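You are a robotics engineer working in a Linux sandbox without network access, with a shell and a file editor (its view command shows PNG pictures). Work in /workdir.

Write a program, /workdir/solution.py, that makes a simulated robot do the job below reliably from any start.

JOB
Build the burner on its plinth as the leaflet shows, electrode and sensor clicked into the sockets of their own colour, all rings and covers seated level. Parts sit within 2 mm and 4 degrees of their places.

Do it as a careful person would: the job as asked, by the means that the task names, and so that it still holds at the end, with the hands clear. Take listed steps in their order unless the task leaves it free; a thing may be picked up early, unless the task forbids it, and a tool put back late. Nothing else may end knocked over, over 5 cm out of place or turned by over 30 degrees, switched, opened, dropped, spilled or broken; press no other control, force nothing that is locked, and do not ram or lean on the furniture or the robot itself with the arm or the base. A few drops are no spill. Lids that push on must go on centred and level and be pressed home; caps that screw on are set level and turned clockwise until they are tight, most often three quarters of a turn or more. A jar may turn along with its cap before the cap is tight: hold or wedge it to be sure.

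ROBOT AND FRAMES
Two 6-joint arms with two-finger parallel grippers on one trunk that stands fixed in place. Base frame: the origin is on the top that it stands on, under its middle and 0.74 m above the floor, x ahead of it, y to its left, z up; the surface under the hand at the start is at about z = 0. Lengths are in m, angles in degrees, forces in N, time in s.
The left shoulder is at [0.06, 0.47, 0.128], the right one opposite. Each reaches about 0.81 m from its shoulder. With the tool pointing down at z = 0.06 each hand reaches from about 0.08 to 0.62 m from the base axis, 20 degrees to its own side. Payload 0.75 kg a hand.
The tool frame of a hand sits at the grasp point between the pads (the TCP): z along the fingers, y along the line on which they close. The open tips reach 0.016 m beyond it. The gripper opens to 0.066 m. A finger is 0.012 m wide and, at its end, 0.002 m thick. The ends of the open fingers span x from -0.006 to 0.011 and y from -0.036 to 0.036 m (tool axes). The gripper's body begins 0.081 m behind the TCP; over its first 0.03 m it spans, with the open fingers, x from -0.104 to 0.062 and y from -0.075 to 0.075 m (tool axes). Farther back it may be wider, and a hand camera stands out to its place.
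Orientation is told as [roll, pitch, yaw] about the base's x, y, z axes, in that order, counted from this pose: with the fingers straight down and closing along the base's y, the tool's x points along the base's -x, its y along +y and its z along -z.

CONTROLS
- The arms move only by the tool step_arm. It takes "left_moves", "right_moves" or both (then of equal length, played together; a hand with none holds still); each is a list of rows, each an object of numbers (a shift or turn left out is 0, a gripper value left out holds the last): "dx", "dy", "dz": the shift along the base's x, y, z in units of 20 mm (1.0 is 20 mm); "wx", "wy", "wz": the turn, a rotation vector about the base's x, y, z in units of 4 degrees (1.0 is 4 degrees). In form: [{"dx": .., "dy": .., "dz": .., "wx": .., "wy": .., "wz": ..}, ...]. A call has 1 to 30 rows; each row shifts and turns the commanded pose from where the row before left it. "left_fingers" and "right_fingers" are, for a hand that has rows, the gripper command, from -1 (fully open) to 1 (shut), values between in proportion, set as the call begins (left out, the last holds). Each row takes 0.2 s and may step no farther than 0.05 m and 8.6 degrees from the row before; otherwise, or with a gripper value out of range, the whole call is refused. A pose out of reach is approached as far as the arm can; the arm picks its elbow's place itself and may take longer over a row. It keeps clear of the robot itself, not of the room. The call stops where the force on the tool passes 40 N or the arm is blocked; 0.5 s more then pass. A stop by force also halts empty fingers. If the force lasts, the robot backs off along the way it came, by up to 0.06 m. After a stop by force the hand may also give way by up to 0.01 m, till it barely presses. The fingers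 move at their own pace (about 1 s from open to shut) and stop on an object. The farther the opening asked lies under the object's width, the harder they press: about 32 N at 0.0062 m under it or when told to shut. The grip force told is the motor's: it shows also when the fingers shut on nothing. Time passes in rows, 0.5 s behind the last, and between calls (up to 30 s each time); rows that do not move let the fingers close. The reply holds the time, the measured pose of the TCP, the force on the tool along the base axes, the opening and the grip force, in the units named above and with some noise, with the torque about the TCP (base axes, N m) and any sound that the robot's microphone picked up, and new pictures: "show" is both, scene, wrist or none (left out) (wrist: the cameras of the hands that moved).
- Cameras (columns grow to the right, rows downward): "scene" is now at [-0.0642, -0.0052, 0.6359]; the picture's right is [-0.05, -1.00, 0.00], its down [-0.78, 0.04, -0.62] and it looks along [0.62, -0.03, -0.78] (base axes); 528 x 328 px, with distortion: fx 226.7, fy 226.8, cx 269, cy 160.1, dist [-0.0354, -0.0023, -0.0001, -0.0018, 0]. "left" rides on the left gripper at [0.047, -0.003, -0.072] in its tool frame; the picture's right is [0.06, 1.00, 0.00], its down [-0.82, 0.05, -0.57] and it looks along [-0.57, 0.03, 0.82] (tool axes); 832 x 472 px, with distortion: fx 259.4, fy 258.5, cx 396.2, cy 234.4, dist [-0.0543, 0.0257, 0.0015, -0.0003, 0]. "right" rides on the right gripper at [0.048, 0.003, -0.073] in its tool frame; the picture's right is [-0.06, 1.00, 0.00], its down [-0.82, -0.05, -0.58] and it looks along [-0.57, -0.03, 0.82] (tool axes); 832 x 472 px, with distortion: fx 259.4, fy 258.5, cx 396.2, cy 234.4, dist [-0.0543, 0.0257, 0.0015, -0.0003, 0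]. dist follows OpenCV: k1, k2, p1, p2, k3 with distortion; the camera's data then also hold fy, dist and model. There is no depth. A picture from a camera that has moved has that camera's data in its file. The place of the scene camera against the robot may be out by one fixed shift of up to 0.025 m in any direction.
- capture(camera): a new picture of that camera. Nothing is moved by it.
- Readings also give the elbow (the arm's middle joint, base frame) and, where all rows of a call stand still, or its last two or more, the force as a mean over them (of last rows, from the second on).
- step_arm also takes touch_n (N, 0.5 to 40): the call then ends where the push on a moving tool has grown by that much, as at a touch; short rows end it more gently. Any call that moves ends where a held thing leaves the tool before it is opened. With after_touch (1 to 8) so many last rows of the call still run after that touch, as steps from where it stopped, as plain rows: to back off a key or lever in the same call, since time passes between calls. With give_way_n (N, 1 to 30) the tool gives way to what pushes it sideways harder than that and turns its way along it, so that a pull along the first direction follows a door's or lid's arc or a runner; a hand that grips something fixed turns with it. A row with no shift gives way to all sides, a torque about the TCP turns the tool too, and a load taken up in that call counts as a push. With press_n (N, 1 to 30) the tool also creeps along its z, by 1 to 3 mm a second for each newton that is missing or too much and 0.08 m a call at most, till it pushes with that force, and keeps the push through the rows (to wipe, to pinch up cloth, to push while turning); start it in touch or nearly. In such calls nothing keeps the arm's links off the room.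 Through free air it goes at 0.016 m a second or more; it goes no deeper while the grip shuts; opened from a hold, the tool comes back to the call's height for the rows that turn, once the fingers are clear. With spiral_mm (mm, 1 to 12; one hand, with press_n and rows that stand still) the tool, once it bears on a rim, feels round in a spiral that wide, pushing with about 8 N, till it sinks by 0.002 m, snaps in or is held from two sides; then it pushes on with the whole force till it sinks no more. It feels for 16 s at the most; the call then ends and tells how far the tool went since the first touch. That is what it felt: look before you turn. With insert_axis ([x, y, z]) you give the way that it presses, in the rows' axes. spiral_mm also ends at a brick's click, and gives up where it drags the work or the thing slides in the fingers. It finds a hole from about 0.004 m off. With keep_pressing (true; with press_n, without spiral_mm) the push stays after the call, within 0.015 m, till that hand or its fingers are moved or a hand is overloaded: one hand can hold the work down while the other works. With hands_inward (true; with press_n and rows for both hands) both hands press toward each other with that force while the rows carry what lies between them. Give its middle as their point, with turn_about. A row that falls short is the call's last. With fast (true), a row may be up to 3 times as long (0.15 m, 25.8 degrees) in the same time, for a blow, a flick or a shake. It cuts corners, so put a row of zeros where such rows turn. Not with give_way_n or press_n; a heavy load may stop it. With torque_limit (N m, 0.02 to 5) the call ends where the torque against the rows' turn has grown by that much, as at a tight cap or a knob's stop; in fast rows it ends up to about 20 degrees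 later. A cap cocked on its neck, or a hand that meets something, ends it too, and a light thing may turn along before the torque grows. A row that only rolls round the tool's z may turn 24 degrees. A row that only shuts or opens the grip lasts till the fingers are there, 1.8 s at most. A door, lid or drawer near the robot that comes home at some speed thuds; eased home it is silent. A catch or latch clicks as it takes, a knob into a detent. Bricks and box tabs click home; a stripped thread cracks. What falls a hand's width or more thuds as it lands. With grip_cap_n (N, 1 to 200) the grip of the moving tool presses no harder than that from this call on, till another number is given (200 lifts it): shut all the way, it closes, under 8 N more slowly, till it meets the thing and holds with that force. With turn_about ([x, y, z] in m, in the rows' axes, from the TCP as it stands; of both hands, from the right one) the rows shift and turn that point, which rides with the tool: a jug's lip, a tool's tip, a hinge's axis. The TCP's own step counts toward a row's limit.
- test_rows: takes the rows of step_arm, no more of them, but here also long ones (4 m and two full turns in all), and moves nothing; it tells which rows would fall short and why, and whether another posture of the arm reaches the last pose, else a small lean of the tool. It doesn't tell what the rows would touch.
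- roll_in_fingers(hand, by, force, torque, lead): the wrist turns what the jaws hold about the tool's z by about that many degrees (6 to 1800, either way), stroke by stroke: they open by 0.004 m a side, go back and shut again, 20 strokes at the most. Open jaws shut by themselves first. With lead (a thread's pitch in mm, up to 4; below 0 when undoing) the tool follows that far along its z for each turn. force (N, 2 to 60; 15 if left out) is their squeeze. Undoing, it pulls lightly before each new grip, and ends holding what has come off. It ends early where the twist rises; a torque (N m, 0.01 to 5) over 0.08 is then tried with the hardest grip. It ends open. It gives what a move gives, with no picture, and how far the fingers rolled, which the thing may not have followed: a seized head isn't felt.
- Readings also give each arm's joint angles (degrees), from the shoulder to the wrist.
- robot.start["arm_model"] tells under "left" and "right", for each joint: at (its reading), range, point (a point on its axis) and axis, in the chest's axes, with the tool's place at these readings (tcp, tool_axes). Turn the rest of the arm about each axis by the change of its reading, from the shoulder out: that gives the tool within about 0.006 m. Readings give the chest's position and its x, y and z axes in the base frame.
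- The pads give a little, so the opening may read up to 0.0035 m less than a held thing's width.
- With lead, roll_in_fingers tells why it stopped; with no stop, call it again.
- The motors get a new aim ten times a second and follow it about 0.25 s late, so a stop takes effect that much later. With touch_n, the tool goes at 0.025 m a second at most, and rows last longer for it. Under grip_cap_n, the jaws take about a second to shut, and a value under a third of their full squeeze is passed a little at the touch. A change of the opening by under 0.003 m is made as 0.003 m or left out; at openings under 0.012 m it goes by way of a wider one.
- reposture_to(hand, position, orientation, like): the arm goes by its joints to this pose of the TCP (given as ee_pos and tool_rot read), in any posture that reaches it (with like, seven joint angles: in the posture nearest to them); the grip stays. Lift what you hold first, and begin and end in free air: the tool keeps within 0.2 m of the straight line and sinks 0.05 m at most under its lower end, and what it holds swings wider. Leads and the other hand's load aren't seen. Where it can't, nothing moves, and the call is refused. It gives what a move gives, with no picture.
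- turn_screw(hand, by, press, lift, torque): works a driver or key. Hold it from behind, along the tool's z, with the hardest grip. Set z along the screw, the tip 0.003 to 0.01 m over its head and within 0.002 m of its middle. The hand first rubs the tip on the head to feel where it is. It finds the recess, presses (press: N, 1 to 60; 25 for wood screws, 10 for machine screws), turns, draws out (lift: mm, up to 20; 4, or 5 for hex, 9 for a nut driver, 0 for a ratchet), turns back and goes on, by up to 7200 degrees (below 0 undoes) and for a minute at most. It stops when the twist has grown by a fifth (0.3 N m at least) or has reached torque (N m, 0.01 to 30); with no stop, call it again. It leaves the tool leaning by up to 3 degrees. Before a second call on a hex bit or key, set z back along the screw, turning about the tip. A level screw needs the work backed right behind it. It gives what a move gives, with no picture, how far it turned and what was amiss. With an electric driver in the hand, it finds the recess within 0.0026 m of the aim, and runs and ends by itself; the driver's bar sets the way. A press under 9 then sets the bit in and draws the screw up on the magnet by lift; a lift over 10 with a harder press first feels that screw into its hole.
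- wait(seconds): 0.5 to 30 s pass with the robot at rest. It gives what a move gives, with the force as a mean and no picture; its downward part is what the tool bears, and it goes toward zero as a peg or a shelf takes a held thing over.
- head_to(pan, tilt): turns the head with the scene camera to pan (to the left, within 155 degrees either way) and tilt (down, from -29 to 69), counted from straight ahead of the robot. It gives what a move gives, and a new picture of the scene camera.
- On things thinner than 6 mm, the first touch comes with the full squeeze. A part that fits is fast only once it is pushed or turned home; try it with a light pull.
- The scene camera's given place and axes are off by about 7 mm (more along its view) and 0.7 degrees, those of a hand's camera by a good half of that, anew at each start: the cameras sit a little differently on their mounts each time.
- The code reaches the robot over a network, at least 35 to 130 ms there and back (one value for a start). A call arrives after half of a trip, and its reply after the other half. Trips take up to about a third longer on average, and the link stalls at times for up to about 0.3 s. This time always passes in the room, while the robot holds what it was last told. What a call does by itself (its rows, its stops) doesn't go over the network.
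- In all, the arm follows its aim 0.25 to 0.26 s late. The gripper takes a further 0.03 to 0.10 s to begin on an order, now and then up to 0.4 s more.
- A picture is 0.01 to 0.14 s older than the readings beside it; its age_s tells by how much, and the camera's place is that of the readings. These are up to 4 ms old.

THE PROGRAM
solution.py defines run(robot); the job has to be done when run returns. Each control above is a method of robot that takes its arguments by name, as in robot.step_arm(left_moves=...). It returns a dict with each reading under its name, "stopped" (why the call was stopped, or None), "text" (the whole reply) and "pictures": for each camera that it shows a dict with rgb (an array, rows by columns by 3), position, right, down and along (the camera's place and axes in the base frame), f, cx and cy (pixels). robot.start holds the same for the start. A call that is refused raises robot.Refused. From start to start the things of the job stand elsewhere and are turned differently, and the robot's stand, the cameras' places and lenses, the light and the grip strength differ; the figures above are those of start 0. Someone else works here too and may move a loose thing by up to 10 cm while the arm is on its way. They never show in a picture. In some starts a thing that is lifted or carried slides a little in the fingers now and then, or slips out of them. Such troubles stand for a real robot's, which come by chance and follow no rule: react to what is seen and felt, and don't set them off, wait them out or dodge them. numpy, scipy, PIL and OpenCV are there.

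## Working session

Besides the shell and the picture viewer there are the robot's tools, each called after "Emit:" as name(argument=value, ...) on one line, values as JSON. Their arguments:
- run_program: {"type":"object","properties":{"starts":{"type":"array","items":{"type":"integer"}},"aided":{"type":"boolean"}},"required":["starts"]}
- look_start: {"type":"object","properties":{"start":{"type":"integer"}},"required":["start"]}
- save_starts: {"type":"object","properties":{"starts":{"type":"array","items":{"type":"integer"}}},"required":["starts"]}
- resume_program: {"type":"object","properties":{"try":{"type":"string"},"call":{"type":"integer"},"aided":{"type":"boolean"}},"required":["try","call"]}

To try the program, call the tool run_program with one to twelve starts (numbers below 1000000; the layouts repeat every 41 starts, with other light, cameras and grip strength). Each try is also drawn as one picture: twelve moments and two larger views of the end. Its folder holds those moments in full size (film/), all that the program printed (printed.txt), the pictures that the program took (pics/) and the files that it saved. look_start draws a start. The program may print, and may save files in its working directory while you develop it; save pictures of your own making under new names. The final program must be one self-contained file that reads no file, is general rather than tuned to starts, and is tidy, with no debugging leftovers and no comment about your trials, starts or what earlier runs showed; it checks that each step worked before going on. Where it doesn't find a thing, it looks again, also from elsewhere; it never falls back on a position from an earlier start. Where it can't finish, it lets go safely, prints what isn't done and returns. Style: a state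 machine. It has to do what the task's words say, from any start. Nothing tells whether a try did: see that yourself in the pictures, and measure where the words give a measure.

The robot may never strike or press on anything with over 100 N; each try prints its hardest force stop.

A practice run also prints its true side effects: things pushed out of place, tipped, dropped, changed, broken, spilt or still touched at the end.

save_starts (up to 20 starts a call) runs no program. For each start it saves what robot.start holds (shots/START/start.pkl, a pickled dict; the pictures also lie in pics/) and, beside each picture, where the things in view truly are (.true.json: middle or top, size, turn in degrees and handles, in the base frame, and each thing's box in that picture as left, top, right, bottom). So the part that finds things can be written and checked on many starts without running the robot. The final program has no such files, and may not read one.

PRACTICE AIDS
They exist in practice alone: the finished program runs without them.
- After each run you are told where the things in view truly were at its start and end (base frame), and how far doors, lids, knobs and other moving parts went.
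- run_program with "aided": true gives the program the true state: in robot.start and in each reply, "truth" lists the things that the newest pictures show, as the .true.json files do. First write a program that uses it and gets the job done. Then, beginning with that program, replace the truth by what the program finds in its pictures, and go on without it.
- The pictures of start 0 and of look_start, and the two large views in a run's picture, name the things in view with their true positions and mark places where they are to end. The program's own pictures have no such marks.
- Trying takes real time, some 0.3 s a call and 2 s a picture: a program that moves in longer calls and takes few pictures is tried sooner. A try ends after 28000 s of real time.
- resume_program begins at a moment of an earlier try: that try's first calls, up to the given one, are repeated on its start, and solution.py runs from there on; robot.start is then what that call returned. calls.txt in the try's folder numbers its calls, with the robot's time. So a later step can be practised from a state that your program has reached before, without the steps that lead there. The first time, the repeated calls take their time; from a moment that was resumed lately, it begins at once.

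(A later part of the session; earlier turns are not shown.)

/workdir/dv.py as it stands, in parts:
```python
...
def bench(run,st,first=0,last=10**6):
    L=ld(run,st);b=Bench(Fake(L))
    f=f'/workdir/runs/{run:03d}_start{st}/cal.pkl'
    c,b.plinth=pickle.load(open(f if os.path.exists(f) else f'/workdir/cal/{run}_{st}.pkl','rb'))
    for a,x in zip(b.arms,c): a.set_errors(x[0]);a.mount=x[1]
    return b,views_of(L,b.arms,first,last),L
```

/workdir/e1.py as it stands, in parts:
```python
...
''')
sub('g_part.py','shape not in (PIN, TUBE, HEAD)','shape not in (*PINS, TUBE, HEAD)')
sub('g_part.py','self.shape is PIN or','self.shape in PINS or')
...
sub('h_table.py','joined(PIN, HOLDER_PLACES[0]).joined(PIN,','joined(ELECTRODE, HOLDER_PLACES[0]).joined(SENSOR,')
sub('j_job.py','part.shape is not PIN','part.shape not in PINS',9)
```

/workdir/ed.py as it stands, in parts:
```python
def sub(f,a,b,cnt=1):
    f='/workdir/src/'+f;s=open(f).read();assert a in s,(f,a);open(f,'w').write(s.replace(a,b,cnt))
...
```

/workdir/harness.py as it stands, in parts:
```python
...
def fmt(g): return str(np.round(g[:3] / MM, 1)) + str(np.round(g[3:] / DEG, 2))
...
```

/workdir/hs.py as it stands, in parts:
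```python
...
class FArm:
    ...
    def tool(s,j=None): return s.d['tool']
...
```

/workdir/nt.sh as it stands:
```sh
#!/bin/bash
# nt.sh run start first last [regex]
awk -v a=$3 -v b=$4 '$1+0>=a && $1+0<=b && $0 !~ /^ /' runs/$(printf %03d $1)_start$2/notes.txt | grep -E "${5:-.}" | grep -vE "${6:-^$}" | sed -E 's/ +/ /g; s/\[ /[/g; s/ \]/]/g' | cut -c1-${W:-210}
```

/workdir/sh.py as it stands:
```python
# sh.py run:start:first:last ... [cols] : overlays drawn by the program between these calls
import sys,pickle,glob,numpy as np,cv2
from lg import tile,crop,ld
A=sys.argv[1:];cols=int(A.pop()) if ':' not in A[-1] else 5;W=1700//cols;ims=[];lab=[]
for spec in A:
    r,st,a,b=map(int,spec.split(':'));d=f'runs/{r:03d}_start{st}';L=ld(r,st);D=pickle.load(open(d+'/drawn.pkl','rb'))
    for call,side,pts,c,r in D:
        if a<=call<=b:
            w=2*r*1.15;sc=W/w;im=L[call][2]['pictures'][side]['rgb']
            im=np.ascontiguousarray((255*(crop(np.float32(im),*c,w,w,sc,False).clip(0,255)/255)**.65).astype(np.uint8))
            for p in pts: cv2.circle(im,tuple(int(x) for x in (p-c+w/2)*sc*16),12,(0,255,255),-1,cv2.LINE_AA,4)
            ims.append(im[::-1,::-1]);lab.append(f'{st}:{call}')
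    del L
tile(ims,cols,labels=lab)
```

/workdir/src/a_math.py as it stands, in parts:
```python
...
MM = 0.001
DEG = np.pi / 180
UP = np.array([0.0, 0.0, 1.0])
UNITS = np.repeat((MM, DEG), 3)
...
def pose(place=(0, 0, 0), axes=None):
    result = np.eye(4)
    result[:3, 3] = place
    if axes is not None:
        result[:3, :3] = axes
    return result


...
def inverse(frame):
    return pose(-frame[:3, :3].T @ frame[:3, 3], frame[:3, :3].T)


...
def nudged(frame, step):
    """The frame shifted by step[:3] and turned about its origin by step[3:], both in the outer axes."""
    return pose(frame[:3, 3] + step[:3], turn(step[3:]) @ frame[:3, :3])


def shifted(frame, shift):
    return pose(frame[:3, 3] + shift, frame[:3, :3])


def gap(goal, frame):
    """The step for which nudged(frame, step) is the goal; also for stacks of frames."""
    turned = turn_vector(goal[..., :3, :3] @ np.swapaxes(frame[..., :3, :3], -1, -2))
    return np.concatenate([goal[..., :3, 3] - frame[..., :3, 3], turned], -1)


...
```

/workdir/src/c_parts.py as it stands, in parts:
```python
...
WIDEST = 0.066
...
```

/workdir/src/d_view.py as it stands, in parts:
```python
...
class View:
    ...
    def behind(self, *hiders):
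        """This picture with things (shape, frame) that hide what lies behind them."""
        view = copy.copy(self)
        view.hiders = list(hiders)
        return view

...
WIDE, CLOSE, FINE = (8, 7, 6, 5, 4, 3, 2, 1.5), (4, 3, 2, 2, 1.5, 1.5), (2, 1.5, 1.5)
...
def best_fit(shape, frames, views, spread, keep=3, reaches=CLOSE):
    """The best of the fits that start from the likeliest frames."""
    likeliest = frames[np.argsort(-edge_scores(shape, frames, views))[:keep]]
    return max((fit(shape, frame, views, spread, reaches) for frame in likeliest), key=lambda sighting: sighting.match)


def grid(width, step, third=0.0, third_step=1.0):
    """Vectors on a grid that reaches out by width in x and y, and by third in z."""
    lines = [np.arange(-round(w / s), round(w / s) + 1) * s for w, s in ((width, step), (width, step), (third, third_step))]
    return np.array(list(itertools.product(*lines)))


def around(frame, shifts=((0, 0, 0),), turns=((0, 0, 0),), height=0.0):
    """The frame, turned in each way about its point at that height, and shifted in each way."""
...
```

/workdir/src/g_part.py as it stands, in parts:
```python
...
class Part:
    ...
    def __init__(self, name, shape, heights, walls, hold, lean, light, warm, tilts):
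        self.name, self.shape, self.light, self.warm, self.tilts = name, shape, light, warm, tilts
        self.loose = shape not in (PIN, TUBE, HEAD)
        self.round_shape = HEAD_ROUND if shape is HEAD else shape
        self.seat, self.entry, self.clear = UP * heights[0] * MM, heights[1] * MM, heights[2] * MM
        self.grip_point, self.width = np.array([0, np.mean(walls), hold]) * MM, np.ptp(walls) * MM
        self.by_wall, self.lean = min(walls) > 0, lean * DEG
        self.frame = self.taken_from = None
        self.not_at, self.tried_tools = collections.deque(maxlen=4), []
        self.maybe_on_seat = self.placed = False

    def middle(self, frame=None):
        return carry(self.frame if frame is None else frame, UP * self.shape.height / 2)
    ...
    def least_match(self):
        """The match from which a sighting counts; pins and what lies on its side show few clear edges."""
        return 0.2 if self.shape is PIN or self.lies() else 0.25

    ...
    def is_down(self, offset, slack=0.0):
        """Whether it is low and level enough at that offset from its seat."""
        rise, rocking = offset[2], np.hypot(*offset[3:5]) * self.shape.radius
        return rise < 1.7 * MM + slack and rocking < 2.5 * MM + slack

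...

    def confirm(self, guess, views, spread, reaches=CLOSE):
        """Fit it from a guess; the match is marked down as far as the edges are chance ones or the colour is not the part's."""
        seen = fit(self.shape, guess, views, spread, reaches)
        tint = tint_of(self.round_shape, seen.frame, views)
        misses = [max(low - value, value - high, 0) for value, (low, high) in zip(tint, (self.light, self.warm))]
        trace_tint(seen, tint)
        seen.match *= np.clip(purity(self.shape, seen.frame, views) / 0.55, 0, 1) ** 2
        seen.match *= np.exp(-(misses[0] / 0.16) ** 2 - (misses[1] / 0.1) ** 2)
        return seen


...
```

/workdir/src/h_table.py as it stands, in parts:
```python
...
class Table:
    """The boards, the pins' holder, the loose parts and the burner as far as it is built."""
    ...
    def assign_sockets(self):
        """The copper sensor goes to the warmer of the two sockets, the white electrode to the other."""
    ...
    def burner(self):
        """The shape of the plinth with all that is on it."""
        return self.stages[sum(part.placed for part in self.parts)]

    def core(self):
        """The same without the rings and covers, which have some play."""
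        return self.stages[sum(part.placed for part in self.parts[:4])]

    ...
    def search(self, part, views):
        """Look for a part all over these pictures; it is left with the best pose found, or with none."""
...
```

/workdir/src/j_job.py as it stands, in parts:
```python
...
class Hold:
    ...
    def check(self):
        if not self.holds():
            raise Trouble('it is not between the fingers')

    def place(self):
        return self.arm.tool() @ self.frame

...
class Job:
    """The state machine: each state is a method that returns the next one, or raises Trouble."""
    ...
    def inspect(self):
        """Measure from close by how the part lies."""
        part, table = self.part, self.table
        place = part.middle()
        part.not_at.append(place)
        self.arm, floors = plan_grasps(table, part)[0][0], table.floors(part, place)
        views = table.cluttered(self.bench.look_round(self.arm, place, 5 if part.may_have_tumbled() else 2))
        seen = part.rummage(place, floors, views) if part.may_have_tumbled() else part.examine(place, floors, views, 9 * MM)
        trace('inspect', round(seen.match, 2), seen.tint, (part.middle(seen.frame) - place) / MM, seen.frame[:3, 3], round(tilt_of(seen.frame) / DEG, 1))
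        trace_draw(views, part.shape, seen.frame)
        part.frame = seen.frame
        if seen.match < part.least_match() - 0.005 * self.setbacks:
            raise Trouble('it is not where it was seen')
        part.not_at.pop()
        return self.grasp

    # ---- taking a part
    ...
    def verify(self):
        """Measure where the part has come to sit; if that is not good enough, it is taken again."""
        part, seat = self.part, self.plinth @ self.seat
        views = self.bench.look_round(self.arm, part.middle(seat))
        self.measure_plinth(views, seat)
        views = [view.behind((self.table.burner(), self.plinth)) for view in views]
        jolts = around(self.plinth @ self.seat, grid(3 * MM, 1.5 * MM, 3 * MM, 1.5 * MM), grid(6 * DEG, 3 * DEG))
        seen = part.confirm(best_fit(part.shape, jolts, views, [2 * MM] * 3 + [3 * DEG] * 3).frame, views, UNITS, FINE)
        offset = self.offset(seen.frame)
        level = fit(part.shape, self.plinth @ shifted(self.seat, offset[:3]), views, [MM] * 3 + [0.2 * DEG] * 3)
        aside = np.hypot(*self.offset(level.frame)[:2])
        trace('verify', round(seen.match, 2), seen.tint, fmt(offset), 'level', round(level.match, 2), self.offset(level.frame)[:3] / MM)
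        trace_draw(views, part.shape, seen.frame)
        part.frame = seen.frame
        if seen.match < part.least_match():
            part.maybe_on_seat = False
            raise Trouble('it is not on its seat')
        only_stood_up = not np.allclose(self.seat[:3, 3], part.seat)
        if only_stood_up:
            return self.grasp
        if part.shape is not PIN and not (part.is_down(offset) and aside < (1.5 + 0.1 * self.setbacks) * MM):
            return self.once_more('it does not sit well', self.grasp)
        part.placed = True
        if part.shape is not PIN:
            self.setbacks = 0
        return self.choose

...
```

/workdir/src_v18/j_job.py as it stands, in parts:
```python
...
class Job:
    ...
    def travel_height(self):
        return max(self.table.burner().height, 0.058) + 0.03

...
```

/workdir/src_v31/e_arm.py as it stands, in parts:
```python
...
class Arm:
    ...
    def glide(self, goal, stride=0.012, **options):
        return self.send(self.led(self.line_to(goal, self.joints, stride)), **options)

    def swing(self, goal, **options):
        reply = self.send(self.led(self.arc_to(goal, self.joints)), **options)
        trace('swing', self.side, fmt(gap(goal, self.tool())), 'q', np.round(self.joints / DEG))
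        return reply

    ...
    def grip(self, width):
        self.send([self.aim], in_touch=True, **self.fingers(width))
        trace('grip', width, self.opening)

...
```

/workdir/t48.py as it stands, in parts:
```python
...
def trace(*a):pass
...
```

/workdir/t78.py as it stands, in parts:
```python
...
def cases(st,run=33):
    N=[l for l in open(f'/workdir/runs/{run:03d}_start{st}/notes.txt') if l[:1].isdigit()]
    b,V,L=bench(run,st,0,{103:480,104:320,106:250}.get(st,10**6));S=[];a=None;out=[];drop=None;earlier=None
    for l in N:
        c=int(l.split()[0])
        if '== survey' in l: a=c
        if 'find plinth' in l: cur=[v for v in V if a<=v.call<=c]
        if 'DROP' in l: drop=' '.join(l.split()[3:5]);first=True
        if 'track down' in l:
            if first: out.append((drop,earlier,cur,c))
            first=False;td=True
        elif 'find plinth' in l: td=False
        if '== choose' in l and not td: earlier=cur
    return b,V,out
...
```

```bash
cd /workdir; python3 sh.py 34:111:175:181 34:111:379:385 34:111:282:293 6; ./nt.sh 34 111 437 520 'inspect|verify|choose|latch|last look'; grep -h ' verify 0' runs/03[014]_*/notes.txt | awk '{print $4}' | sort -n | head -12 | tr '\n' ' '; for r in 30 31 34; do for d in runs/0${r}_*; do grep -A40 '== verify flame' $d/notes.txt | grep -m1 ' verify 0' | cut -d' ' -f3-7; done; done | tr '\n' ';'
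```

```text
437 684.8 == choose flame sensor
437 684.8 == inspect flame sensor
453 736.1 inspect 0.54 [0.62 0.42] [-0.367 -0.189 0.558] [0.189 -0.02 0.034] 0.3
458 771.6 last look 0.65 0.63 [0.55 0.47] [-0.2 -0.7 -1.2][-0.13 0.09 0.]
483 802.7 == verify flame sensor
491 810.1 verify 0.61 [0.56 0.46] [-0.5 0.1 1.2][-0.03 1.28 -0.] level 0.58 [0.079 0.078 0.958]
491 810.1 == choose flame sensor
491 810.1 == latch flame sensor
514 840.5 == choose flame sensor
514 840.5 == inspect mixing tube
0.02 0.14 0.2 0.33 0.33 0.36 0.36 0.36 0.36 0.36 0.36 0.37 verify 0.55 [0.55 0.45] [-0.7;verify 0.46 [0.61 0.45] [-1.1;verify 0.46 [0.62 0.43] [-0.8;verify 0.54 [0.58 0.44] [-0.5;verify 0.46 [0.57 0.41] [-0.5;verify 0.46 [0.61 0.41] [-0.5;verify 0.52 [0.64 0.51] [-0.7;verify 0.43 [0.54 0.5 ];verify 0.6 [0.6  0.49];verify 0.43 [0.54 0.49] [-0.5;verify 0.5 [0.9  0.44];verify 0.5 [0.61 0.41] [-0.2;verify 0.36 [0.67 0.48] [-0.9;verify 0.52 [0.53 0.49] [-0.7;verify 0.5 [0.66 0.45] [-0.5;verify 0.47 [0.6  0.42];verify 0.46 [0.6  0.47];verify 0.2 [0.94 0.3 ];verify 0.52 [0.57 0.41] [-0.7;verify 0.52 [0.64 0.43] [0.2;verify 0.45 [0.62 0.38] [-0.3;verify 0.44 [0.55 0.48] [-0.3;verify 0.48 [0.54 0.47] [-1.;verify 0.54 [0.59 0.38] [-0.6;verify 0.54 [0.62 0.49] [-0.4;verify 0.54 [0.57 0.45] [;
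```

View /workdir/v/a.png

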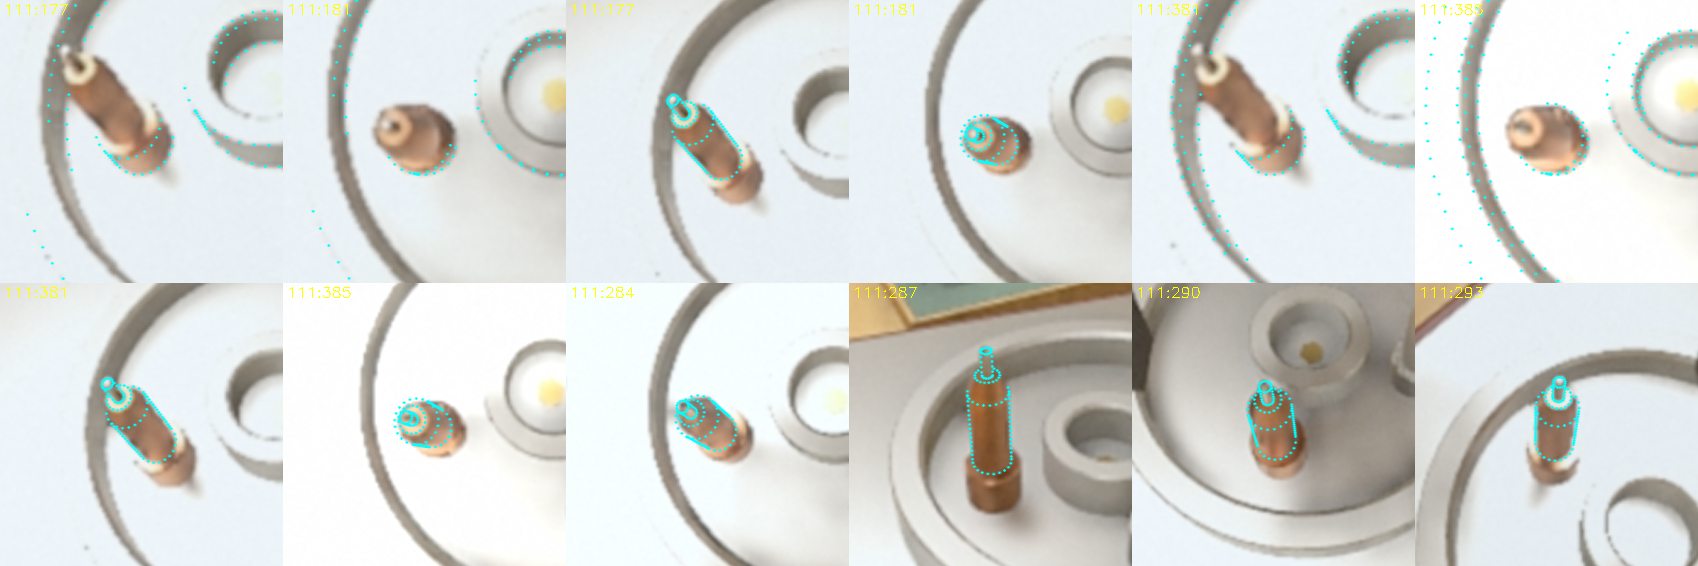

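```bash
cd /workdir; ./nt.sh 34 112 585 680 . 'swing|seats|search|fixtures|grip |plans'; grep -h ADOPTED runs/034_*/notes.txt | cut -c1-150 | sed -E 's/ +/ /g'
```

```text
586 867.2 allows right hand would fall short: row 10, 11, 12 (row 10: the arm would meet the robot's body; short by 0.006 m and 4.0 degrees; no clear posture reaches the last pose from here; it does with the to
589 870.2 inspect 0.79 [0.42 0.19] [0.242 0.39 -0.344] [0.165 -0.27 0.001] 10.4
589 870.2 == grasp black cover
594 880.9 last look 0.77 0.77 [0.35 0.21] [0.1 0.4 0.7][0.28 -0.17 0.05]
597 884.1 hover 0.3 1 drag 1.21
597 884.1 reach [-0.5 0.3 -0.3][0.07 -0.03 0.27] landing [-0.703 0.228 -0.657]
598 886.1 == lift black cover
601 890.6 hold 0.89 38 [0.1 0. -0.5][0.03 -0.26 -0.01] slid 0.9 [0.2 0. -0.5][0.03 -0.23 -0.01] 
601 890.6 == bring black cover
604 897.2 hold 0.25 37 [0.1 0. -0.7][0.09 -0.2 -0.] slid 0.46 [1. -0. -1.6][-0.03 0.05 0.] ADOPTED
604 897.2 plinth 0.56 153 [-0.7 0.2 0.1][-0.13 -0.41 -0.03]
604 897.2 == align black cover
607 901.1 hover 0.3 1 drag 1.36
609 902.8 hold 0.52 38 [-0. 0. 0.3][0.02 -0. 0.] slid 0.53 [-0. 0. 0.3][0.03 -0.02 0.] 
609 902.8 plinth 0.48 137 [0.3 0.2 0.1][-0.31 0.17 -0.15]
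615 908.3 steer (3.6, 0.3) 34 (1.4, 0.7) 4 (1.8, 1.3) 34 (2.1, 1.4) 34 (1.3, 0.7) 4 (0.9, 0.9) 3 (0.4, 0.9) [0.4 0.1 -0.][-0.95 0.68 -0.1]
616 909.1 hold 0.59 38 [-0.1 0.1 0.2][0.04 0.11 0.] slid 0.59 [-0.1 0.1 0.2][0.04 0.11 0.] 
616 909.1 plinth 0.49 136 [-0.6 0.4 -0.1][-0.25 -0.21 -0.19]
618 911.1 steer (1.0, 0.9) 0 (1.0, 1.1) 3 (0.5, 1.0) [-0.4 -0.1 -0.][-1.08 0.82 -0.62]
619 911.9 hold 0.57 38 [-0. 0.1 0.2][0.04 0.11 0.] slid 0.57 [-0. 0.1 0.2][0.04 0.11 0.] 
619 911.9 plinth 0.44 150 [0.4 -0.1 -0.2][-0.11 0.03 -0.03]
619 911.9 aligned [-0.9 0.6 13.2][1.39 2.25 0.6]
619 911.9 == insert black cover
621 915.6 sink [0.7, 0.11] [-6.5 -13.5 6.4]
621 915.6 sunk [-2.1 -0.4 6.8][1.02 1.87 0.56]
622 916.5 hold 0.69 38 [-0. 0. 0.2][-0.02 0.1 -0.] slid 0.69 [-0. 0. 0.2][-0. 0.11 -0.] 
622 916.5 plinth 0.42 159 [-0.2 -0.1 0.1][0.06 0.29 0.12]
622 916.5 in [-2.4 -0.8 6.5][1.14 1.77 0.38]
637 929.2 stir failed 0.11
638 930.3 sink [0.03] [2.8 5.6 14.6]
638 930.3 sunk [-4.1 0.1 6.7][1.2 2.12 0.41]
639 931.1 hold 0.7 38 [-0. 0. 0.2][-0.01 0.11 -0.] slid 0.7 [-0. 0. 0.2][-0.01 0.11 -0.] 
639 931.1 plinth 0.4 164 [-0. -0.1 0.2][-0.05 0.06 0.04]
639 931.1 in [-4.1 0.1 6.6][1.26 2.16 0.37]
639 931.1 == withdraw black cover
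643 935.9 hold 0.54 38 [-0.1 0. 0.5][-0.06 0.22 -0.] slid 0.54 [-0.1 0. 0.5][-0.06 0.22 -0.] 
643 935.9 plinth 0.52 176 [0.6 -0.2 -0.2][0.54 0.04 0.24]
643 935.9 SETBACK it does not go home
643 935.9 == bring black cover
646 939.1 hold 0.6 38 [-0.1 0. 0.5][-0.01 0.25 -0.] slid 0.6 [-0.1 0. 0.5][-0.01 0.24 -0.] 
646 939.1 plinth 0.61 200 [0.4 -0.1 -0.1][-0.33 -0.1 -0.18]
646 939.1 == align black cover
649 943.1 hover -0.3 1 drag 1.2
651 944.8 hold 0.57 38 [-0. 0.1 0.2][0.04 0.05 0.] slid 0.57 [-0. 0.1 0.2][0.04 0.05 0.] 
651 944.8 plinth 0.48 165 [-1. 0.1 0.1][0.22 -0.07 0.1]
654 947.5 steer (1.4, 0.2) 4 (0.7, 0.5) 4 (0.7, 0.6) 4 (0.1, 0.4) [0. -0.1 -0.][-0.42 0.39 -0.19]
655 948.4 hold 0.55 38 [-0. -0. 0.2][-0.04 0.04 -0.] slid 0.55 [-0. -0. 0.2][-0.04 0.04 -0.] 
655 948.4 plinth 0.49 140 [0.9 0.1 0.1][-0.16 0.06 0.04]
659 951.9 steer (1.0, 0.6) 34 (0.9, 0.6) 34 (1.2, 0.8) 3 (0.9, 0.9) 4 (0.4, 0.8) [0.3 -0.2 -0.][-0.8 0.63 -0.06]
660 952.8 hold 0.6 38 [-0. 0. 0.2][-0.03 0.08 -0.] slid 0.6 [-0. 0. 0.2][-0.03 0.08 -0.] 
660 952.8 plinth 0.48 172 [-0.8 0. 0.][0.02 0.01 0.03]
660 952.8 aligned [-1.1 0.9 12.][1.07 1.73 0.02]
660 952.8 == insert black cover
662 956.3 sink [0.82, 0.31] [-5.3 -10.3 3.7]
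662 956.3 sunk [0.3 -0.1 0.8][0.38 0.66 0.07]
663 957.1 hold 0.51 38 [-0. -0.1 0.4][-0.09 0.15 -0.] slid 0.51 [-0. -0.1 0.4][-0.09 0.15 -0.] 
663 957.1 plinth 0.41 155 [-0.2 -0.4 0.1][0.13 0.02 -0.01]
663 957.1 in [-0.2 0.2 0.5][0.31 0.54 0.08]
663 957.1 == centre black cover
663 957.1 == release black cover
664 958.4 relaxed [-0.1 0.1 0.5][0.32 0.5 0.08] [1.5 2.8 -0.2]
665 959.5 let go [0.5 -0.7 -0.8][0.16 0.4 0.07] [4.7 10.6 3.1]
667 962.4 == verify black cover
673 969.4 plinth 0.57 581 [1.1 0.3 -0.2][0.18 0.06 0.06]
673 969.4 verify 0.65 [0.3 0.16] [-0.4 -0.8 -0.8][-1.36 -0.43 -0.03] level 0.62 [-0.45 -0.588 -0.918]
673 969.4 == choose black cover
673 969.4 == finish None
187 290.2 hold 0.28 64 [-0. -0. -0.5][0.18 0.07 0. ] slid 0.48 [ 0. -0. 0.3][ 0.11 2.91 -0. ] ADOPTED
292 425.8 hold 0.16 407 [0.1 0.1 0.6][ 0.03 0.72 -0.45] slid 0.49 [-1.2 -0.1 1.5][ 0.7 -1.72 -2.84] ADOPTED
342 491.4 hold 0.29 216 [-0.1 -0.5 -0.4][0.95 1.18 0. ] slid 0.42 [-0.4 -0.1 -0.3][ 2.26 -0.51 0.05] ADOPTED
505 703.5 hold 0.27 40 [ 0.1 -0. -1. ][ 0.08 -0.17 0. ] slid 0.51 [ 1. -0. -1.9][0.14 0.11 0. ] ADOPTED
236 343.0 hold 0.43 77 [-0.1 -0. -0.7][-0.05 0.23 -0. ] slid 0.67 [-0.9 -0.1 -0. ][-0.08 -0.21 0. ] ADOPTED
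306 433.4 hold 0.26 343 [ 0.6 -0.2 -0.1][ 0.37 -2.09 0.1 ] slid 0.46 [ 0.3 -0.1 -0.6][-0.24 -0.11 -1.42] ADOPTED
333 473.4 hold 0.28 189 [-0.4 0.2 -0.1][-0.23 -0.94 -0. ] slid 0.43 [-0.4 -0.3 -0.9][ 1.45 -0.03 0.04] ADOPTED
295 418.1 hold 0.25 392 [ 1.5 -0.1 -0.2][ 0.05 -0.08 0.96] slid 0.51 [ 1. -0.1 -1.7][-0.09 0.47 -0.92] ADOPTED
310 433.1 hold 0.32 371 [-0.2 -0.2 -0.5][0.71 1.03 1.04] slid 0.51 [-0.1 0. -0.2][ 0.39 -0.42 1.63] ADOPTED
429 589.0 hold 0.22 177 [-0.2 -0.5 0.1][-0.01 1.43 -0. ] slid 0.44 [-0.2 0. 0.2][ 1.4 -0.2 -0. ] ADOPTED
462 621.0 hold 0.34 162 [ 0.1 -0.2 -0.2][ 0.54 -0.48 -0.01] slid 0.46 [ 0.2 -0.2 -0.3][1.96 0.51 0.02] ADOPTED
90 166.5 hold 0.18 65 [-0. -0.1 -0.9][-0.08 0.01 0. ] slid 0.42 [-0. -0.1 -4. ][ 0. -2.97 0. ] ADOPTED
153 242.1 hold 0.21 65 [-0. -0. -1.4][-0. 0.05 -0. ] slid 0.43 [-0. -0. -3.1][0.04 0.05 0. ] ADOPTED
318 560.6 hold 0.32 60 [-0. 0. -0.9][0.04 0.01 0. ] slid 0.5 [-1. 0. -0.1][-0.01 -0.02 -0. ] ADOPTED
350 587.2 hold 0.22 59 [ 0. -0. 0.5][-0.02 -0.03 -0. ] slid 0.48 [ 0. -0. -3.7][0.02 3. 0. ] ADOPTED
467 782.7 hold 0.35 66 [-0. -0. -1.6][-0.07 -0. -0. ] slid 0.57 [-1. -0. -0.7][ 0.01 -0.11 0. ] ADOPTED
607 959.5 hold 0.35 309 [ 2.3 -0.1 -0.6][ 0.33 -0.4 1.75] slid 0.61 [ 0.9 -0.2 -0.8][-0.66 0.33 -0.34] ADOPTED
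639 1002.4 hold 0.29 178 [-0.2 0.9 2.1][ 1.64 -0.78 -0.01] slid 0.49 [ 0. 0.2 -0.8][-1.72 -0.9 -0.03] ADOPTED
457 696.0 hold 0.24 221 [ 0.4 -0.4 -1.1][ 1.27 -0. 0.02] slid 0.41 [-0.2 -0.3 -0.2][ 2.13 -0.83 0.08] ADOPTED
524 783.7 hold 0.29 119 [ 0.3 -0.3 -0.4][ 0.12 -1.56 -0. ] slid 0.39 [ 0.5 -0.3 -1.3][ 1.54 -0.74 0.03] ADOPTED
604 897.2 hold 0.25 37 [ 0.1 0. -0.7][ 0.09 -0.2 -0. ] slid 0.46 [ 1. -0. -1.6][-0.03 0.05 0. ] ADOPTED
320 451.2 hold 0.23 307 [-0.1 0. 1.5][-1.53 -0.72 -0.71] slid 0.47 [-0.3 -0.1 0.1][-0.16 -0.06 -1.98] ADOPTED
348 491.4 hold 0.21 130 [ 0.8 -0.1 0.3][ 0.06 -2.09 -0. ] slid 0.53 [-0.8 0. -0.4][-1.76 0.02 2. ] ADOPTED
443 618.2 hold 0.28 152 [-0.1 -0. -2.2][-0.04 0.23 -0. ] slid 0.62 [-1.8 0.1 -0.3][ 0.15 -0.15 0. ] ADOPTED
167 262.7 hold 0.19 64 [-0. 0. -0.6][-0.03 0. -0. ] slid 0.38 [-0. -0. -2.6][-0.03 0.06 -0. ] ADOPTED
497 665.9 hold 0.22 36 [ 0. -0.2 -1. ][-0.04 -0.07 0. ] slid 0.4 [ 0. -0. 0.5][ 0.05 -0.08 -0. ] ADOPTED
512 679.6 hold 0.2 36 [ 0. -0.1 -1.4][ 0.04 -0.1 0. ] slid 0.43 [-0. -0. 0.2][0.08 0.01 0. ] ADOPTED
292 430.8 hold 0.35 326 [ 0.4 -0.2 -0.9][ 0.28 -0.55 -0.92] slid 0.48 [-0.1 -0.2 -1. ][-0.29 -0.36 -1.59] ADOPTED
320 474.2 hold 0.19 221 [ 0.1 -0.6 0. ][-0.19 0.03 0. ] slid 0.37 [-0.4 -0.4 0.5][ 2.28 -1.53 0.03] ADOPTED
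284 413.1 hold 0.43 415 [ 0.1 -0.1 -2. ][-0.09 -0.8 -1.14] slid 0.55 [-0.5 -0.1 -2.2][-0.39 -0.77 -1.9 ] ADOPTED
334 479.4 hold 0.16 208 [ 0.4 -0.3 1.3][-1.54 -0.6 0.05] slid 0.36 [-0.6 -0.5 0.6][ 3.83 1.2 -1.95] ADOPTED
175 272.9 hold 0.37 63 [-0.1 0.2 -1.8][0.18 0.13 0. ] slid 0.45 [-0. 0.2 -2.3][0.17 0.08 0. ] ADOPTED
295 424.6 hold 0.25 343 [ 0.7 -0.3 -0.8][ 0.7 -1.48 0.16] slid 0.46 [ 0.3 -0.2 -1. ][-0.03 0.3 -1.34] ADOPTED
322 463.3 hold 0.24 212 [-0.4 -0.7 1.4][-0.73 -0.17 -0. ] slid 0.44 [-0.1 -0.4 -0.4][ 1.92 -0.41 0.04] ADOPTED
355 497.6 hold 0.21 202 [0.8 0.2 0.4][-0.04 -1.55 -0. ] slid 0.39 [-1. -0.5 -0.9][ 2.55 0.66 -1.91] ADOPTED
495 677.6 hold 0.36 40 [ 0.1 -0.3 0.4][-0.07 -0.17 0. ] slid 0.57 [ 1. 0.1 -0.8][ 0.03 0.01 -0. ] ADOPTED
155 243.7 hold 0.16 61 [-0. 0. -1.1][-0.02 0.02 0. ] slid 0.42 [ 0. 0. -3.4][ 0.02 -0.07 -0. ] ADOPTED
177 267.5 hold 0.3 54 [-0.1 0.1 -1.7][0.18 0.13 0. ] slid 0.53 [-0. 0.1 -0.8][ 0.1 3.04 -0. ] ADOPTED
396 559.9 hold 0.32 195 [ 0.3 0.4 -0.2][-0.32 -0.97 -0. ] slid 0.44 [-0.8 0.9 1.2][-0.67 -0.49 -0.01] ADOPTED
461 640.5 hold 0.21 140 [ 0.6 -0.3 1.2][-1.1 -0.95 0.01] slid 0.5 [-1.1 -0.3 0.6][ 2.62 -1.05 -1.95] ADOPTED
```

```bash
cd /workdir; cat runs/*/printed.txt | grep -E 'moved|plinth' | sed -E 's/^ +//' | cut -c1-80 | sort | uniq -c | sort -rn | head -20; grep -l 'plinth was moved' runs/*/printed.txt; ls runs/034_start108; cat ex1[0-6].py 2>/dev/null | grep -E '^#'
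```

```text
     14 mixing tube: it was moved
     10 flame sensor: it was moved
      9 black cover: it was moved
      6 setting up: the left arm could not be trued on the plinth
      4 the plinth was moved
      4 spark electrode: it was moved
      4 raise Trouble(f'the {arm.side} arm could not be trued on the plinth')
      4 <run_path>.Trouble: the left arm could not be trued on the plinth
      3 mixing tube: the plinth was moved
      2 Refused: row 2 steps farther than a row can; nothing moved
      1 spoked head: it was moved
      1 setting up: the plinth was moved
      1 right plinth go [ 0.3098 -0.0031  0.0863] -> [0.3052, -0.0075, 0.1179] [0.1, 15.
      1 right plinth go [ 0.3025 -0.02    0.0902] -> [0.304, -0.0204, 0.0885] [0.0, -0.1
      1 right plinth go [ 0.3016 -0.0219  0.0902] -> [0.3022, -0.0214, 0.0783] [-1.3, -0
      1 right plinth go [ 0.3013 -0.0178  0.0902] -> [0.3013, -0.0191, 0.0873] [0.3, 0.5
      1 right plinth go [ 0.2987 -0.0178  0.0902] -> [0.2998, -0.0167, 0.0876] [0.4, -0.
      1 right plinth go [ 0.2934 -0.0957  0.0852] -> [0.2684, -0.0725, 0.0949] [-0.5, -4
      1 right plinth go [ 0.2906 -0.0364  0.0865] -> [0.2926, -0.0373, 0.0857] [-0.2, -2
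      1 right plinth go [ 0.2786 -0.02    0.1559] -> [0.2796, -0.0191, 0.1553] [-0.2, -0
runs/016_start0/printed.txt
runs/016_start14/printed.txt
runs/016_start34/printed.txt
runs/016_start6/printed.txt
runs/021_start20/printed.txt
runs/026_start46/printed.txt
runs/033_start104/printed.txt
cal.pkl
calls.txt
drawn.pkl
film
film.png
log.pkl
notes.txt
pics
printed.txt
solution.py
# resume with the state of an earlier try: calibration taken from its folder, first parts placed
# free-air descents with the head in hand, by several laws
```

```bash
cd /workdir; grep -E 'scene|SETBACK|quarter' runs/026_start46/notes.txt | head; grep -E 'scene|SETBACK|quarter' runs/021_start20/notes.txt | head -8; grep -h 'find plinth' runs/0{27,28,29,30,31,32,33,34}*/notes.txt | sed -E 's/[][]/ /g' | awk '{d=sqrt($6*$6+$7*$7); if (d>4) print}' | head -20; for f in runs/0{27,28,29,30,31,34}*/notes.txt; do grep -H 'could not be trued' $f; done
```

```text
5 8.0 scene 0.75 [ 0.285 -0.031  0.02 ] 0.38397555335451955
48 88.8 scene 0.69 [ 0.374 -0.05   0.018] 2.0769423245670087
3 7.3 scene 0.74 [ 0.371 -0.036  0.024] 6.177158275032563
44 86.9 scene 0.74 [ 0.371 -0.036  0.024] 6.161915573077198
44 86.9 quarter 6.70702316282997 [np.float64(0.55), np.float64(0.31), np.float64(0.05), np.float64(0.28)]
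228 355.8 SETBACK it is not where it was seen
267 445.1 SETBACK it was moved
300 517.5 SETBACK it is not where it was seen
418 693.9 SETBACK it does not go home
500 785.1 SETBACK it does not go home
179 308.7 find plinth 0.58   -0.5 -16.4  -0.4   0.14  0.25 -4.17 
281 511.2 find plinth 0.62  -9.3 14.3 -1.    0.16  0.15 13.82 
459 858.1 find plinth 0.64  -3.6  4.9 -0.5   0.03  0.01 -0.2  
283 510.9 find plinth 0.58  -0.1  6.9 -0.2   0.22  0.38 -0.91 
213 374.0 find plinth 0.49   4.9  3.8 -0.3  -0.11  0.33  2.52 
runs/030_start72/notes.txt:23 38.2 SETBACK the left arm could not be trued on the plinth
```

```bash
cd /workdir; cat > /tmp/e.py <<'EOF'
from ed import *
sub('g_part.py','''    def confirm(self, guess, views, spread, reaches=CLOSE):
        """Fit it from a guess; the match is marked down as far as the edges are chance ones or the colour is not the part's."""''','''    def confirm(self, guess, views, spread, reaches=CLOSE, expected=False):
        """Fit it from a guess, marking the match down for chance edges and for a colour that is not the part's.

        Glare can pale a colour, so that counts for less where the part is expected.
        """''')
sub('g_part.py','''        seen.match *= np.exp(-(misses[0] / 0.16) ** 2 - (misses[1] / 0.1) ** 2)''','''        seen.match *= max(np.exp(-(misses[0] / 0.16) ** 2 - (misses[1] / 0.1) ** 2), 0.7 if expected else 0)''')
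sub('j_job.py','''        seen = part.confirm(best_fit(part.shape, jolts, views, [2 * MM] * 3 + [3 * DEG] * 3).frame, views, UNITS, FINE)''','''        guess = best_fit(part.shape, jolts, views, [2 * MM] * 3 + [3 * DEG] * 3).frame
        seen = part.confirm(guess, views, UNITS, FINE, expected=True)''')
EOF
PYTHONPATH=. python3 /tmp/e.py; grep -h -B1 'not on its seat' runs/0{2[4-9],3}*/notes.txt | grep verify | cut -c1-170; cat resume.py | head -5
cat > ex18.py <<'EOF'
# practice: the plinth turns out to stand elsewhere at two moments, and one of the larger parts is let fall
def run(robot):
    job = Job(robot)
    rng = np.random.default_rng(int(abs(robot.start['left_ee_pos'][0] + robot.start['right_ee_pos'][1]) * 1e4))
    names = [p.name for p in job.table.parts]
    moments = {('bring', names[rng.integers(0, 8)]), [('latch', names[rng.integers(0, 2)]), ('bring', names[rng.integers(3, 8)])][rng.integers(0, 2)]}
    falls = {names[rng.integers(3, 8)]}
    trace('PLAN', moments, falls)
    def wrap_state(name):
        real = getattr(job, name)
        def state():
            if (name, job.part.name) in moments:
                moments.remove((name, job.part.name))
                way = rng.uniform(0, 2 * np.pi)
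                step = np.r_[np.array([np.cos(way), np.sin(way)]) * rng.uniform(0.015, 0.08), 0, 0, 0, rng.uniform(-6, 6) * DEG]
                job.bench.plinth = job.plinth = nudged(job.bench.plinth, step)
                trace('MOVED', fmt(step))
            return real()
        state.__name__ = name
        setattr(job, name, state)
    wrap_state('bring'); wrap_state('latch')
    real_lift = job.lift
    def lift():
        part, arm = job.part, job.arm
        if part.name not in falls: return real_lift()
        falls.remove(part.name)
        start = arm.tool()
        up = job.table.travel_height() - part.frame[2, 3]
        arm.glide(shifted(start, UP * up * rng.uniform(0.7, 1)), 6 * MM)
        way = (job.bench.plinth[:3, 3] - start[:3, 3]) * (1, 1, 0) * rng.uniform(0.05, 0.9)
        arm.swing(shifted(arm.tool(), way + UP * 0.01))
        trace('DROP', part.name, job.hold.place()[:3, 3])
        arm.grip(WIDEST)
        job.hold.check()
    job.lift = lift
    job.run()
EOF
python3 build.py dev ex18.py
```

```text
215 292.0 verify 0.03 [0.63 0.28] [ 2.7  0.4 -2.1][-4.61 -5.41  0.06] level 0.23 [ 1.813  1.219 -3.68 ]
176 254.1 verify 0.23 [0.85 0.34] [1.1 0.  1.7][ 0.2  -1.22 -0.  ] level 0.49 [0.636 0.033 1.257]
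271 498.4 verify 0.02 [1.04 0.14] [ 1.6 -2.   0.6][-0.4  3.4  0. ] level 0.18 [ 1.781 -1.892  0.493]
181 280.2 verify 0.2 [0.94 0.3 ] [0.3 0.2 1. ][-0.26 -0.33 -0.01] level 0.46 [0.21  0.354 0.866]
385 629.3 verify 0.14 [0.89 0.28] [0.4 0.2 1.2][-0.12 -0.62 -0.  ] level 0.46 [0.162 0.26  0.994]

import pickle as _p
def restored(robot, name):
    S = _p.load(open(f'/workdir/snaps/state_{name}.pkl', 'rb'))
    robot.start = dict(S['start'], pictures={c: dict(p, rgb=np.zeros((472, 832, 3), np.uint8)) for c, p in S['pics'].items()})
2029 lines
```

```bash
cd /workdir; cat > t80.py <<'EOF'
import glob,re,collections,numpy as np
D=collections.defaultdict(list)
for f in glob.glob('runs/0[23][0-9]_*/notes.txt'):
    if int(f[5:8])<25: continue
    part=None
    for l in open(f):
        m=re.search(r'== \w+ (.*)',l)
        if m: part=m.group(1)
        m=re.search(r' (verify|inspect) ([\d.]+) \[ *([-\d.]+) +([-\d.]+) *\]',l)
        if m and (m.group(1)=='verify' or float(m.group(2))>0.24): D[part,m.group(1)].append([float(x) for x in m.groups()[1:]])
for k,v in sorted(D.items()):
    v=np.array(v);print(k,len(v),*[np.round(np.percentile(v[:,i],[0,3,50,97,100]),2) for i in range(3)])
EOF
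python3 t80.py
```

```text
Traceback (most recent call last):
  File "/workdir/t80.py", line 11, in <module>
    for k,v in sorted(D.items()):
               ~~~~~~^^^^^^^^^^^
TypeError: '<' not supported between instances of 'NoneType' and 'str'
```

```bash
cd /workdir; sed -i 's/part=None/part="-"/' t80.py; python3 t80.py
```

```text
('-', 'inspect') 33 [0.37 0.37 0.51 0.7  0.7 ] [0.54 0.58 0.81 1.12 1.12] [0.09 0.15 0.29 0.68 0.69]
('black cover', 'inspect') 48 [0.58 0.59 0.77 0.85 0.87] [0.28 0.3  0.4  0.46 0.47] [0.12 0.13 0.22 0.3  0.32]
('black cover', 'verify') 48 [0.49 0.5  0.64 0.73 0.75] [0.25 0.25 0.29 0.4  0.4 ] [0.07 0.14 0.22 0.29 0.33]
('black ring', 'inspect') 48 [0.4  0.43 0.49 0.55 0.55] [0.26 0.3  0.32 0.36 0.36] [0.13 0.13 0.22 0.29 0.32]
('black ring', 'verify') 47 [0.46 0.47 0.52 0.57 0.58] [0.23 0.26 0.3  0.5  0.52] [0.06 0.14 0.21 0.29 0.3 ]
('brass crown', 'inspect') 49 [0.41 0.41 0.49 0.57 0.59] [0.41 0.42 0.51 0.67 0.72] [0.38 0.39 0.56 0.72 0.73]
('brass crown', 'verify') 46 [0.43 0.43 0.52 0.62 0.62] [0.44 0.45 0.51 0.94 1.03] [0.32 0.39 0.52 0.59 0.63]
('brass ring', 'inspect') 49 [0.29 0.31 0.39 0.44 0.45] [0.52 0.56 0.66 0.73 0.74] [0.51 0.52 0.64 0.7  0.71]
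('brass ring', 'verify') 46 [0.33 0.33 0.39 0.46 0.47] [0.6  0.63 0.67 0.81 0.85] [0.47 0.47 0.54 0.59 0.6 ]
('flame sensor', 'inspect') 82 [0.25 0.37 0.46 0.55 0.58] [0.35 0.56 0.62 0.82 0.83] [0.33 0.42 0.64 0.71 0.74]
('flame sensor', 'verify') 61 [0.03 0.19 0.48 0.6  0.61] [0.49 0.53 0.6  0.9  0.94] [0.28 0.3  0.45 0.52 0.55]
('mixing tube', 'inspect') 73 [0.26 0.31 0.56 0.72 0.73] [0.5  0.58 0.74 0.99 1.  ] [0.03 0.12 0.39 0.5  0.52]
('mixing tube', 'verify') 55 [0.25 0.47 0.65 0.73 0.77] [0.58 0.62 0.7  0.84 0.86] [0.07 0.09 0.18 0.25 0.33]
('spark electrode', 'inspect') 86 [0.26 0.29 0.5  0.59 0.6 ] [0.81 0.98 1.08 1.34 1.52] [0.08 0.14 0.26 0.3  0.33]
('spark electrode', 'verify') 61 [0.02 0.35 0.5  0.56 0.57] [0.7  0.72 0.78 1.08 1.17] [0.11 0.15 0.2  0.26 0.27]
('spoked head', 'inspect') 48 [0.37 0.45 0.56 0.68 0.69] [0.8  0.82 0.94 1.04 1.04] [0.07 0.1  0.17 0.23 0.27]
('spoked head', 'verify') 46 [0.4  0.42 0.54 0.6  0.61] [0.84 0.86 0.92 1.04 1.07] [0.05 0.07 0.14 0.19 0.22]
```

```bash
cd /workdir; sed -n 30,70p dv.py; cat > t81.py <<'EOF'
# what verify says of a part that is missing: fit the next part in the views that verified the one before
from dv import *
for st in eval(sys.argv[1]):
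    N=[l for l in open(f'/workdir/runs/034_start{st}/notes.txt') if l[:1].isdigit()]
    b,V,L=bench(34,st);first=min(int(l.split()[0]) for l in N if '== survey' in l)
    b.views=[v for v in V if v.call<first];t=Table(b);t.assign_sockets();out=[]
    for i,l in enumerate(N):
        if '== verify' not in l: continue
        a=int(l.split()[0]);e=next(int(x.split()[0]) for x in N[i:] if ' verify 0' in x);name=' '.join(l.split()[4:])
        k=[p.name for p in t.parts].index(name)
        if k==7: continue
        for j,p in enumerate(t.parts): p.placed=j<=k
        part=t.parts[k+1];views=[v for v in V if a<v.call<=e]
        P=best_fit(t.core(),around(b.plinth,grid(5*MM,MM)),views,[3*MM,3*MM,MM]+[0.5*DEG]*3,2).frame
        views=[v.behind((t.burner(),P)) for v in views]
        jolts=around(P@pose(part.seat),grid(3*MM,1.5*MM,3*MM,1.5*MM),grid(6*DEG,3*DEG))
        g=best_fit(part.shape,jolts,views,[2*MM]*3+[3*DEG]*3).frame
        s=part.confirm(g,views,UNITS,FINE,True);s0=part.confirm(g,views,UNITS,FINE)
        out.append(f'{part.name[-6:]} {s.match:.2f}/{s0.match:.2f}'+'D'*int(part.is_down(gap(inverse(P)@s.frame,pose(part.seat)))))
    print(st,*out,flush=True)
EOF
python3 t81.py "(108,109,113)" > /tmp/a.txt 2>&1 & python3 t81.py "(114,115,116)" > /tmp/b.txt 2>&1; wait; cat /tmp/a.txt /tmp/b.txt
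```

```text
class Fake:
    def __init__(s,L): s.start=L[0][2]
def views_of(L,arms,first=0,last=10**6):
    V=[]
    for i,(n,k,o) in enumerate(L):
        if n=='step_arm' and o.get('pictures') and first<=i<=last:
            for c,p in o['pictures'].items():
                a=[a for a in arms if a.side==c][0];a.read(o);v=View(p);v.arm,v.joints,v.opening,v.call=a,a.joints,a.opening,i;a.place(v);V.append(v)
    return V
from lg import ld
def bench(run,st,first=0,last=10**6):
    L=ld(run,st);b=Bench(Fake(L))
    f=f'/workdir/runs/{run:03d}_start{st}/cal.pkl'
    c,b.plinth=pickle.load(open(f if os.path.exists(f) else f'/workdir/cal/{run}_{st}.pkl','rb'))
    for a,x in zip(b.arms,c): a.set_errors(x[0]);a.mount=x[1]
    return b,views_of(L,b.arms,first,last),L
108 sensor 0.08/0.00D g tube 0.21/0.21 d head 0.19/0.19 s ring 0.11/0.00 k ring 0.16/0.01  crown 0.05/0.00D  cover 0.15/0.15
109 sensor 0.07/0.02D g tube 0.22/0.22D d head 0.13/0.13 s ring 0.10/0.01 k ring 0.16/0.01  crown 0.06/0.00  cover 0.17/0.15D
113 sensor 0.07/0.00D g tube 0.20/0.20D d head 0.22/0.22 s ring 0.11/0.01 k ring 0.20/0.02  crown 0.06/0.00  cover 0.28/0.28D
114 sensor 0.06/0.00D g tube 0.17/0.17D d head 0.23/0.23 s ring 0.12/0.00 k ring 0.21/0.05  crown 0.08/0.00  cover 0.11/0.11D
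115 sensor 0.02/0.02D g tube 0.19/0.19D d head 0.20/0.20 s ring 0.12/0.01 k ring 0.16/0.01  crown 0.06/0.00  cover 0.23/0.23D
116 sensor 0.03/0.00D g tube 0.22/0.22D d head 0.23/0.23 s ring 0.13/0.01 k ring 0.20/0.01  crown 0.10/0.00  cover 0.25/0.25
```

```bash
cd /workdir; cat > /tmp/e.py <<'EOF'
from ed import *
sub('g_part.py','''        self.maybe_on_seat = self.placed = False
''','''        self.maybe_on_seat = self.placed = False
        self.usual_match = 0.0
''')
sub('j_job.py','''        part.not_at.pop()
''','''        part.not_at.pop()
        part.usual_match = seen.match
''')
sub('j_job.py','''        if seen.match < part.least_match():
            part.maybe_on_seat = False''','''        if seen.match < max(part.least_match(), 0.45 * part.usual_match):
            part.maybe_on_seat = False''')
EOF
PYTHONPATH=. python3 /tmp/e.py; python3 build.py dev ex18.py; rm -rf src_v34; cp -r src src_v34
```

```text
2031 lines
```

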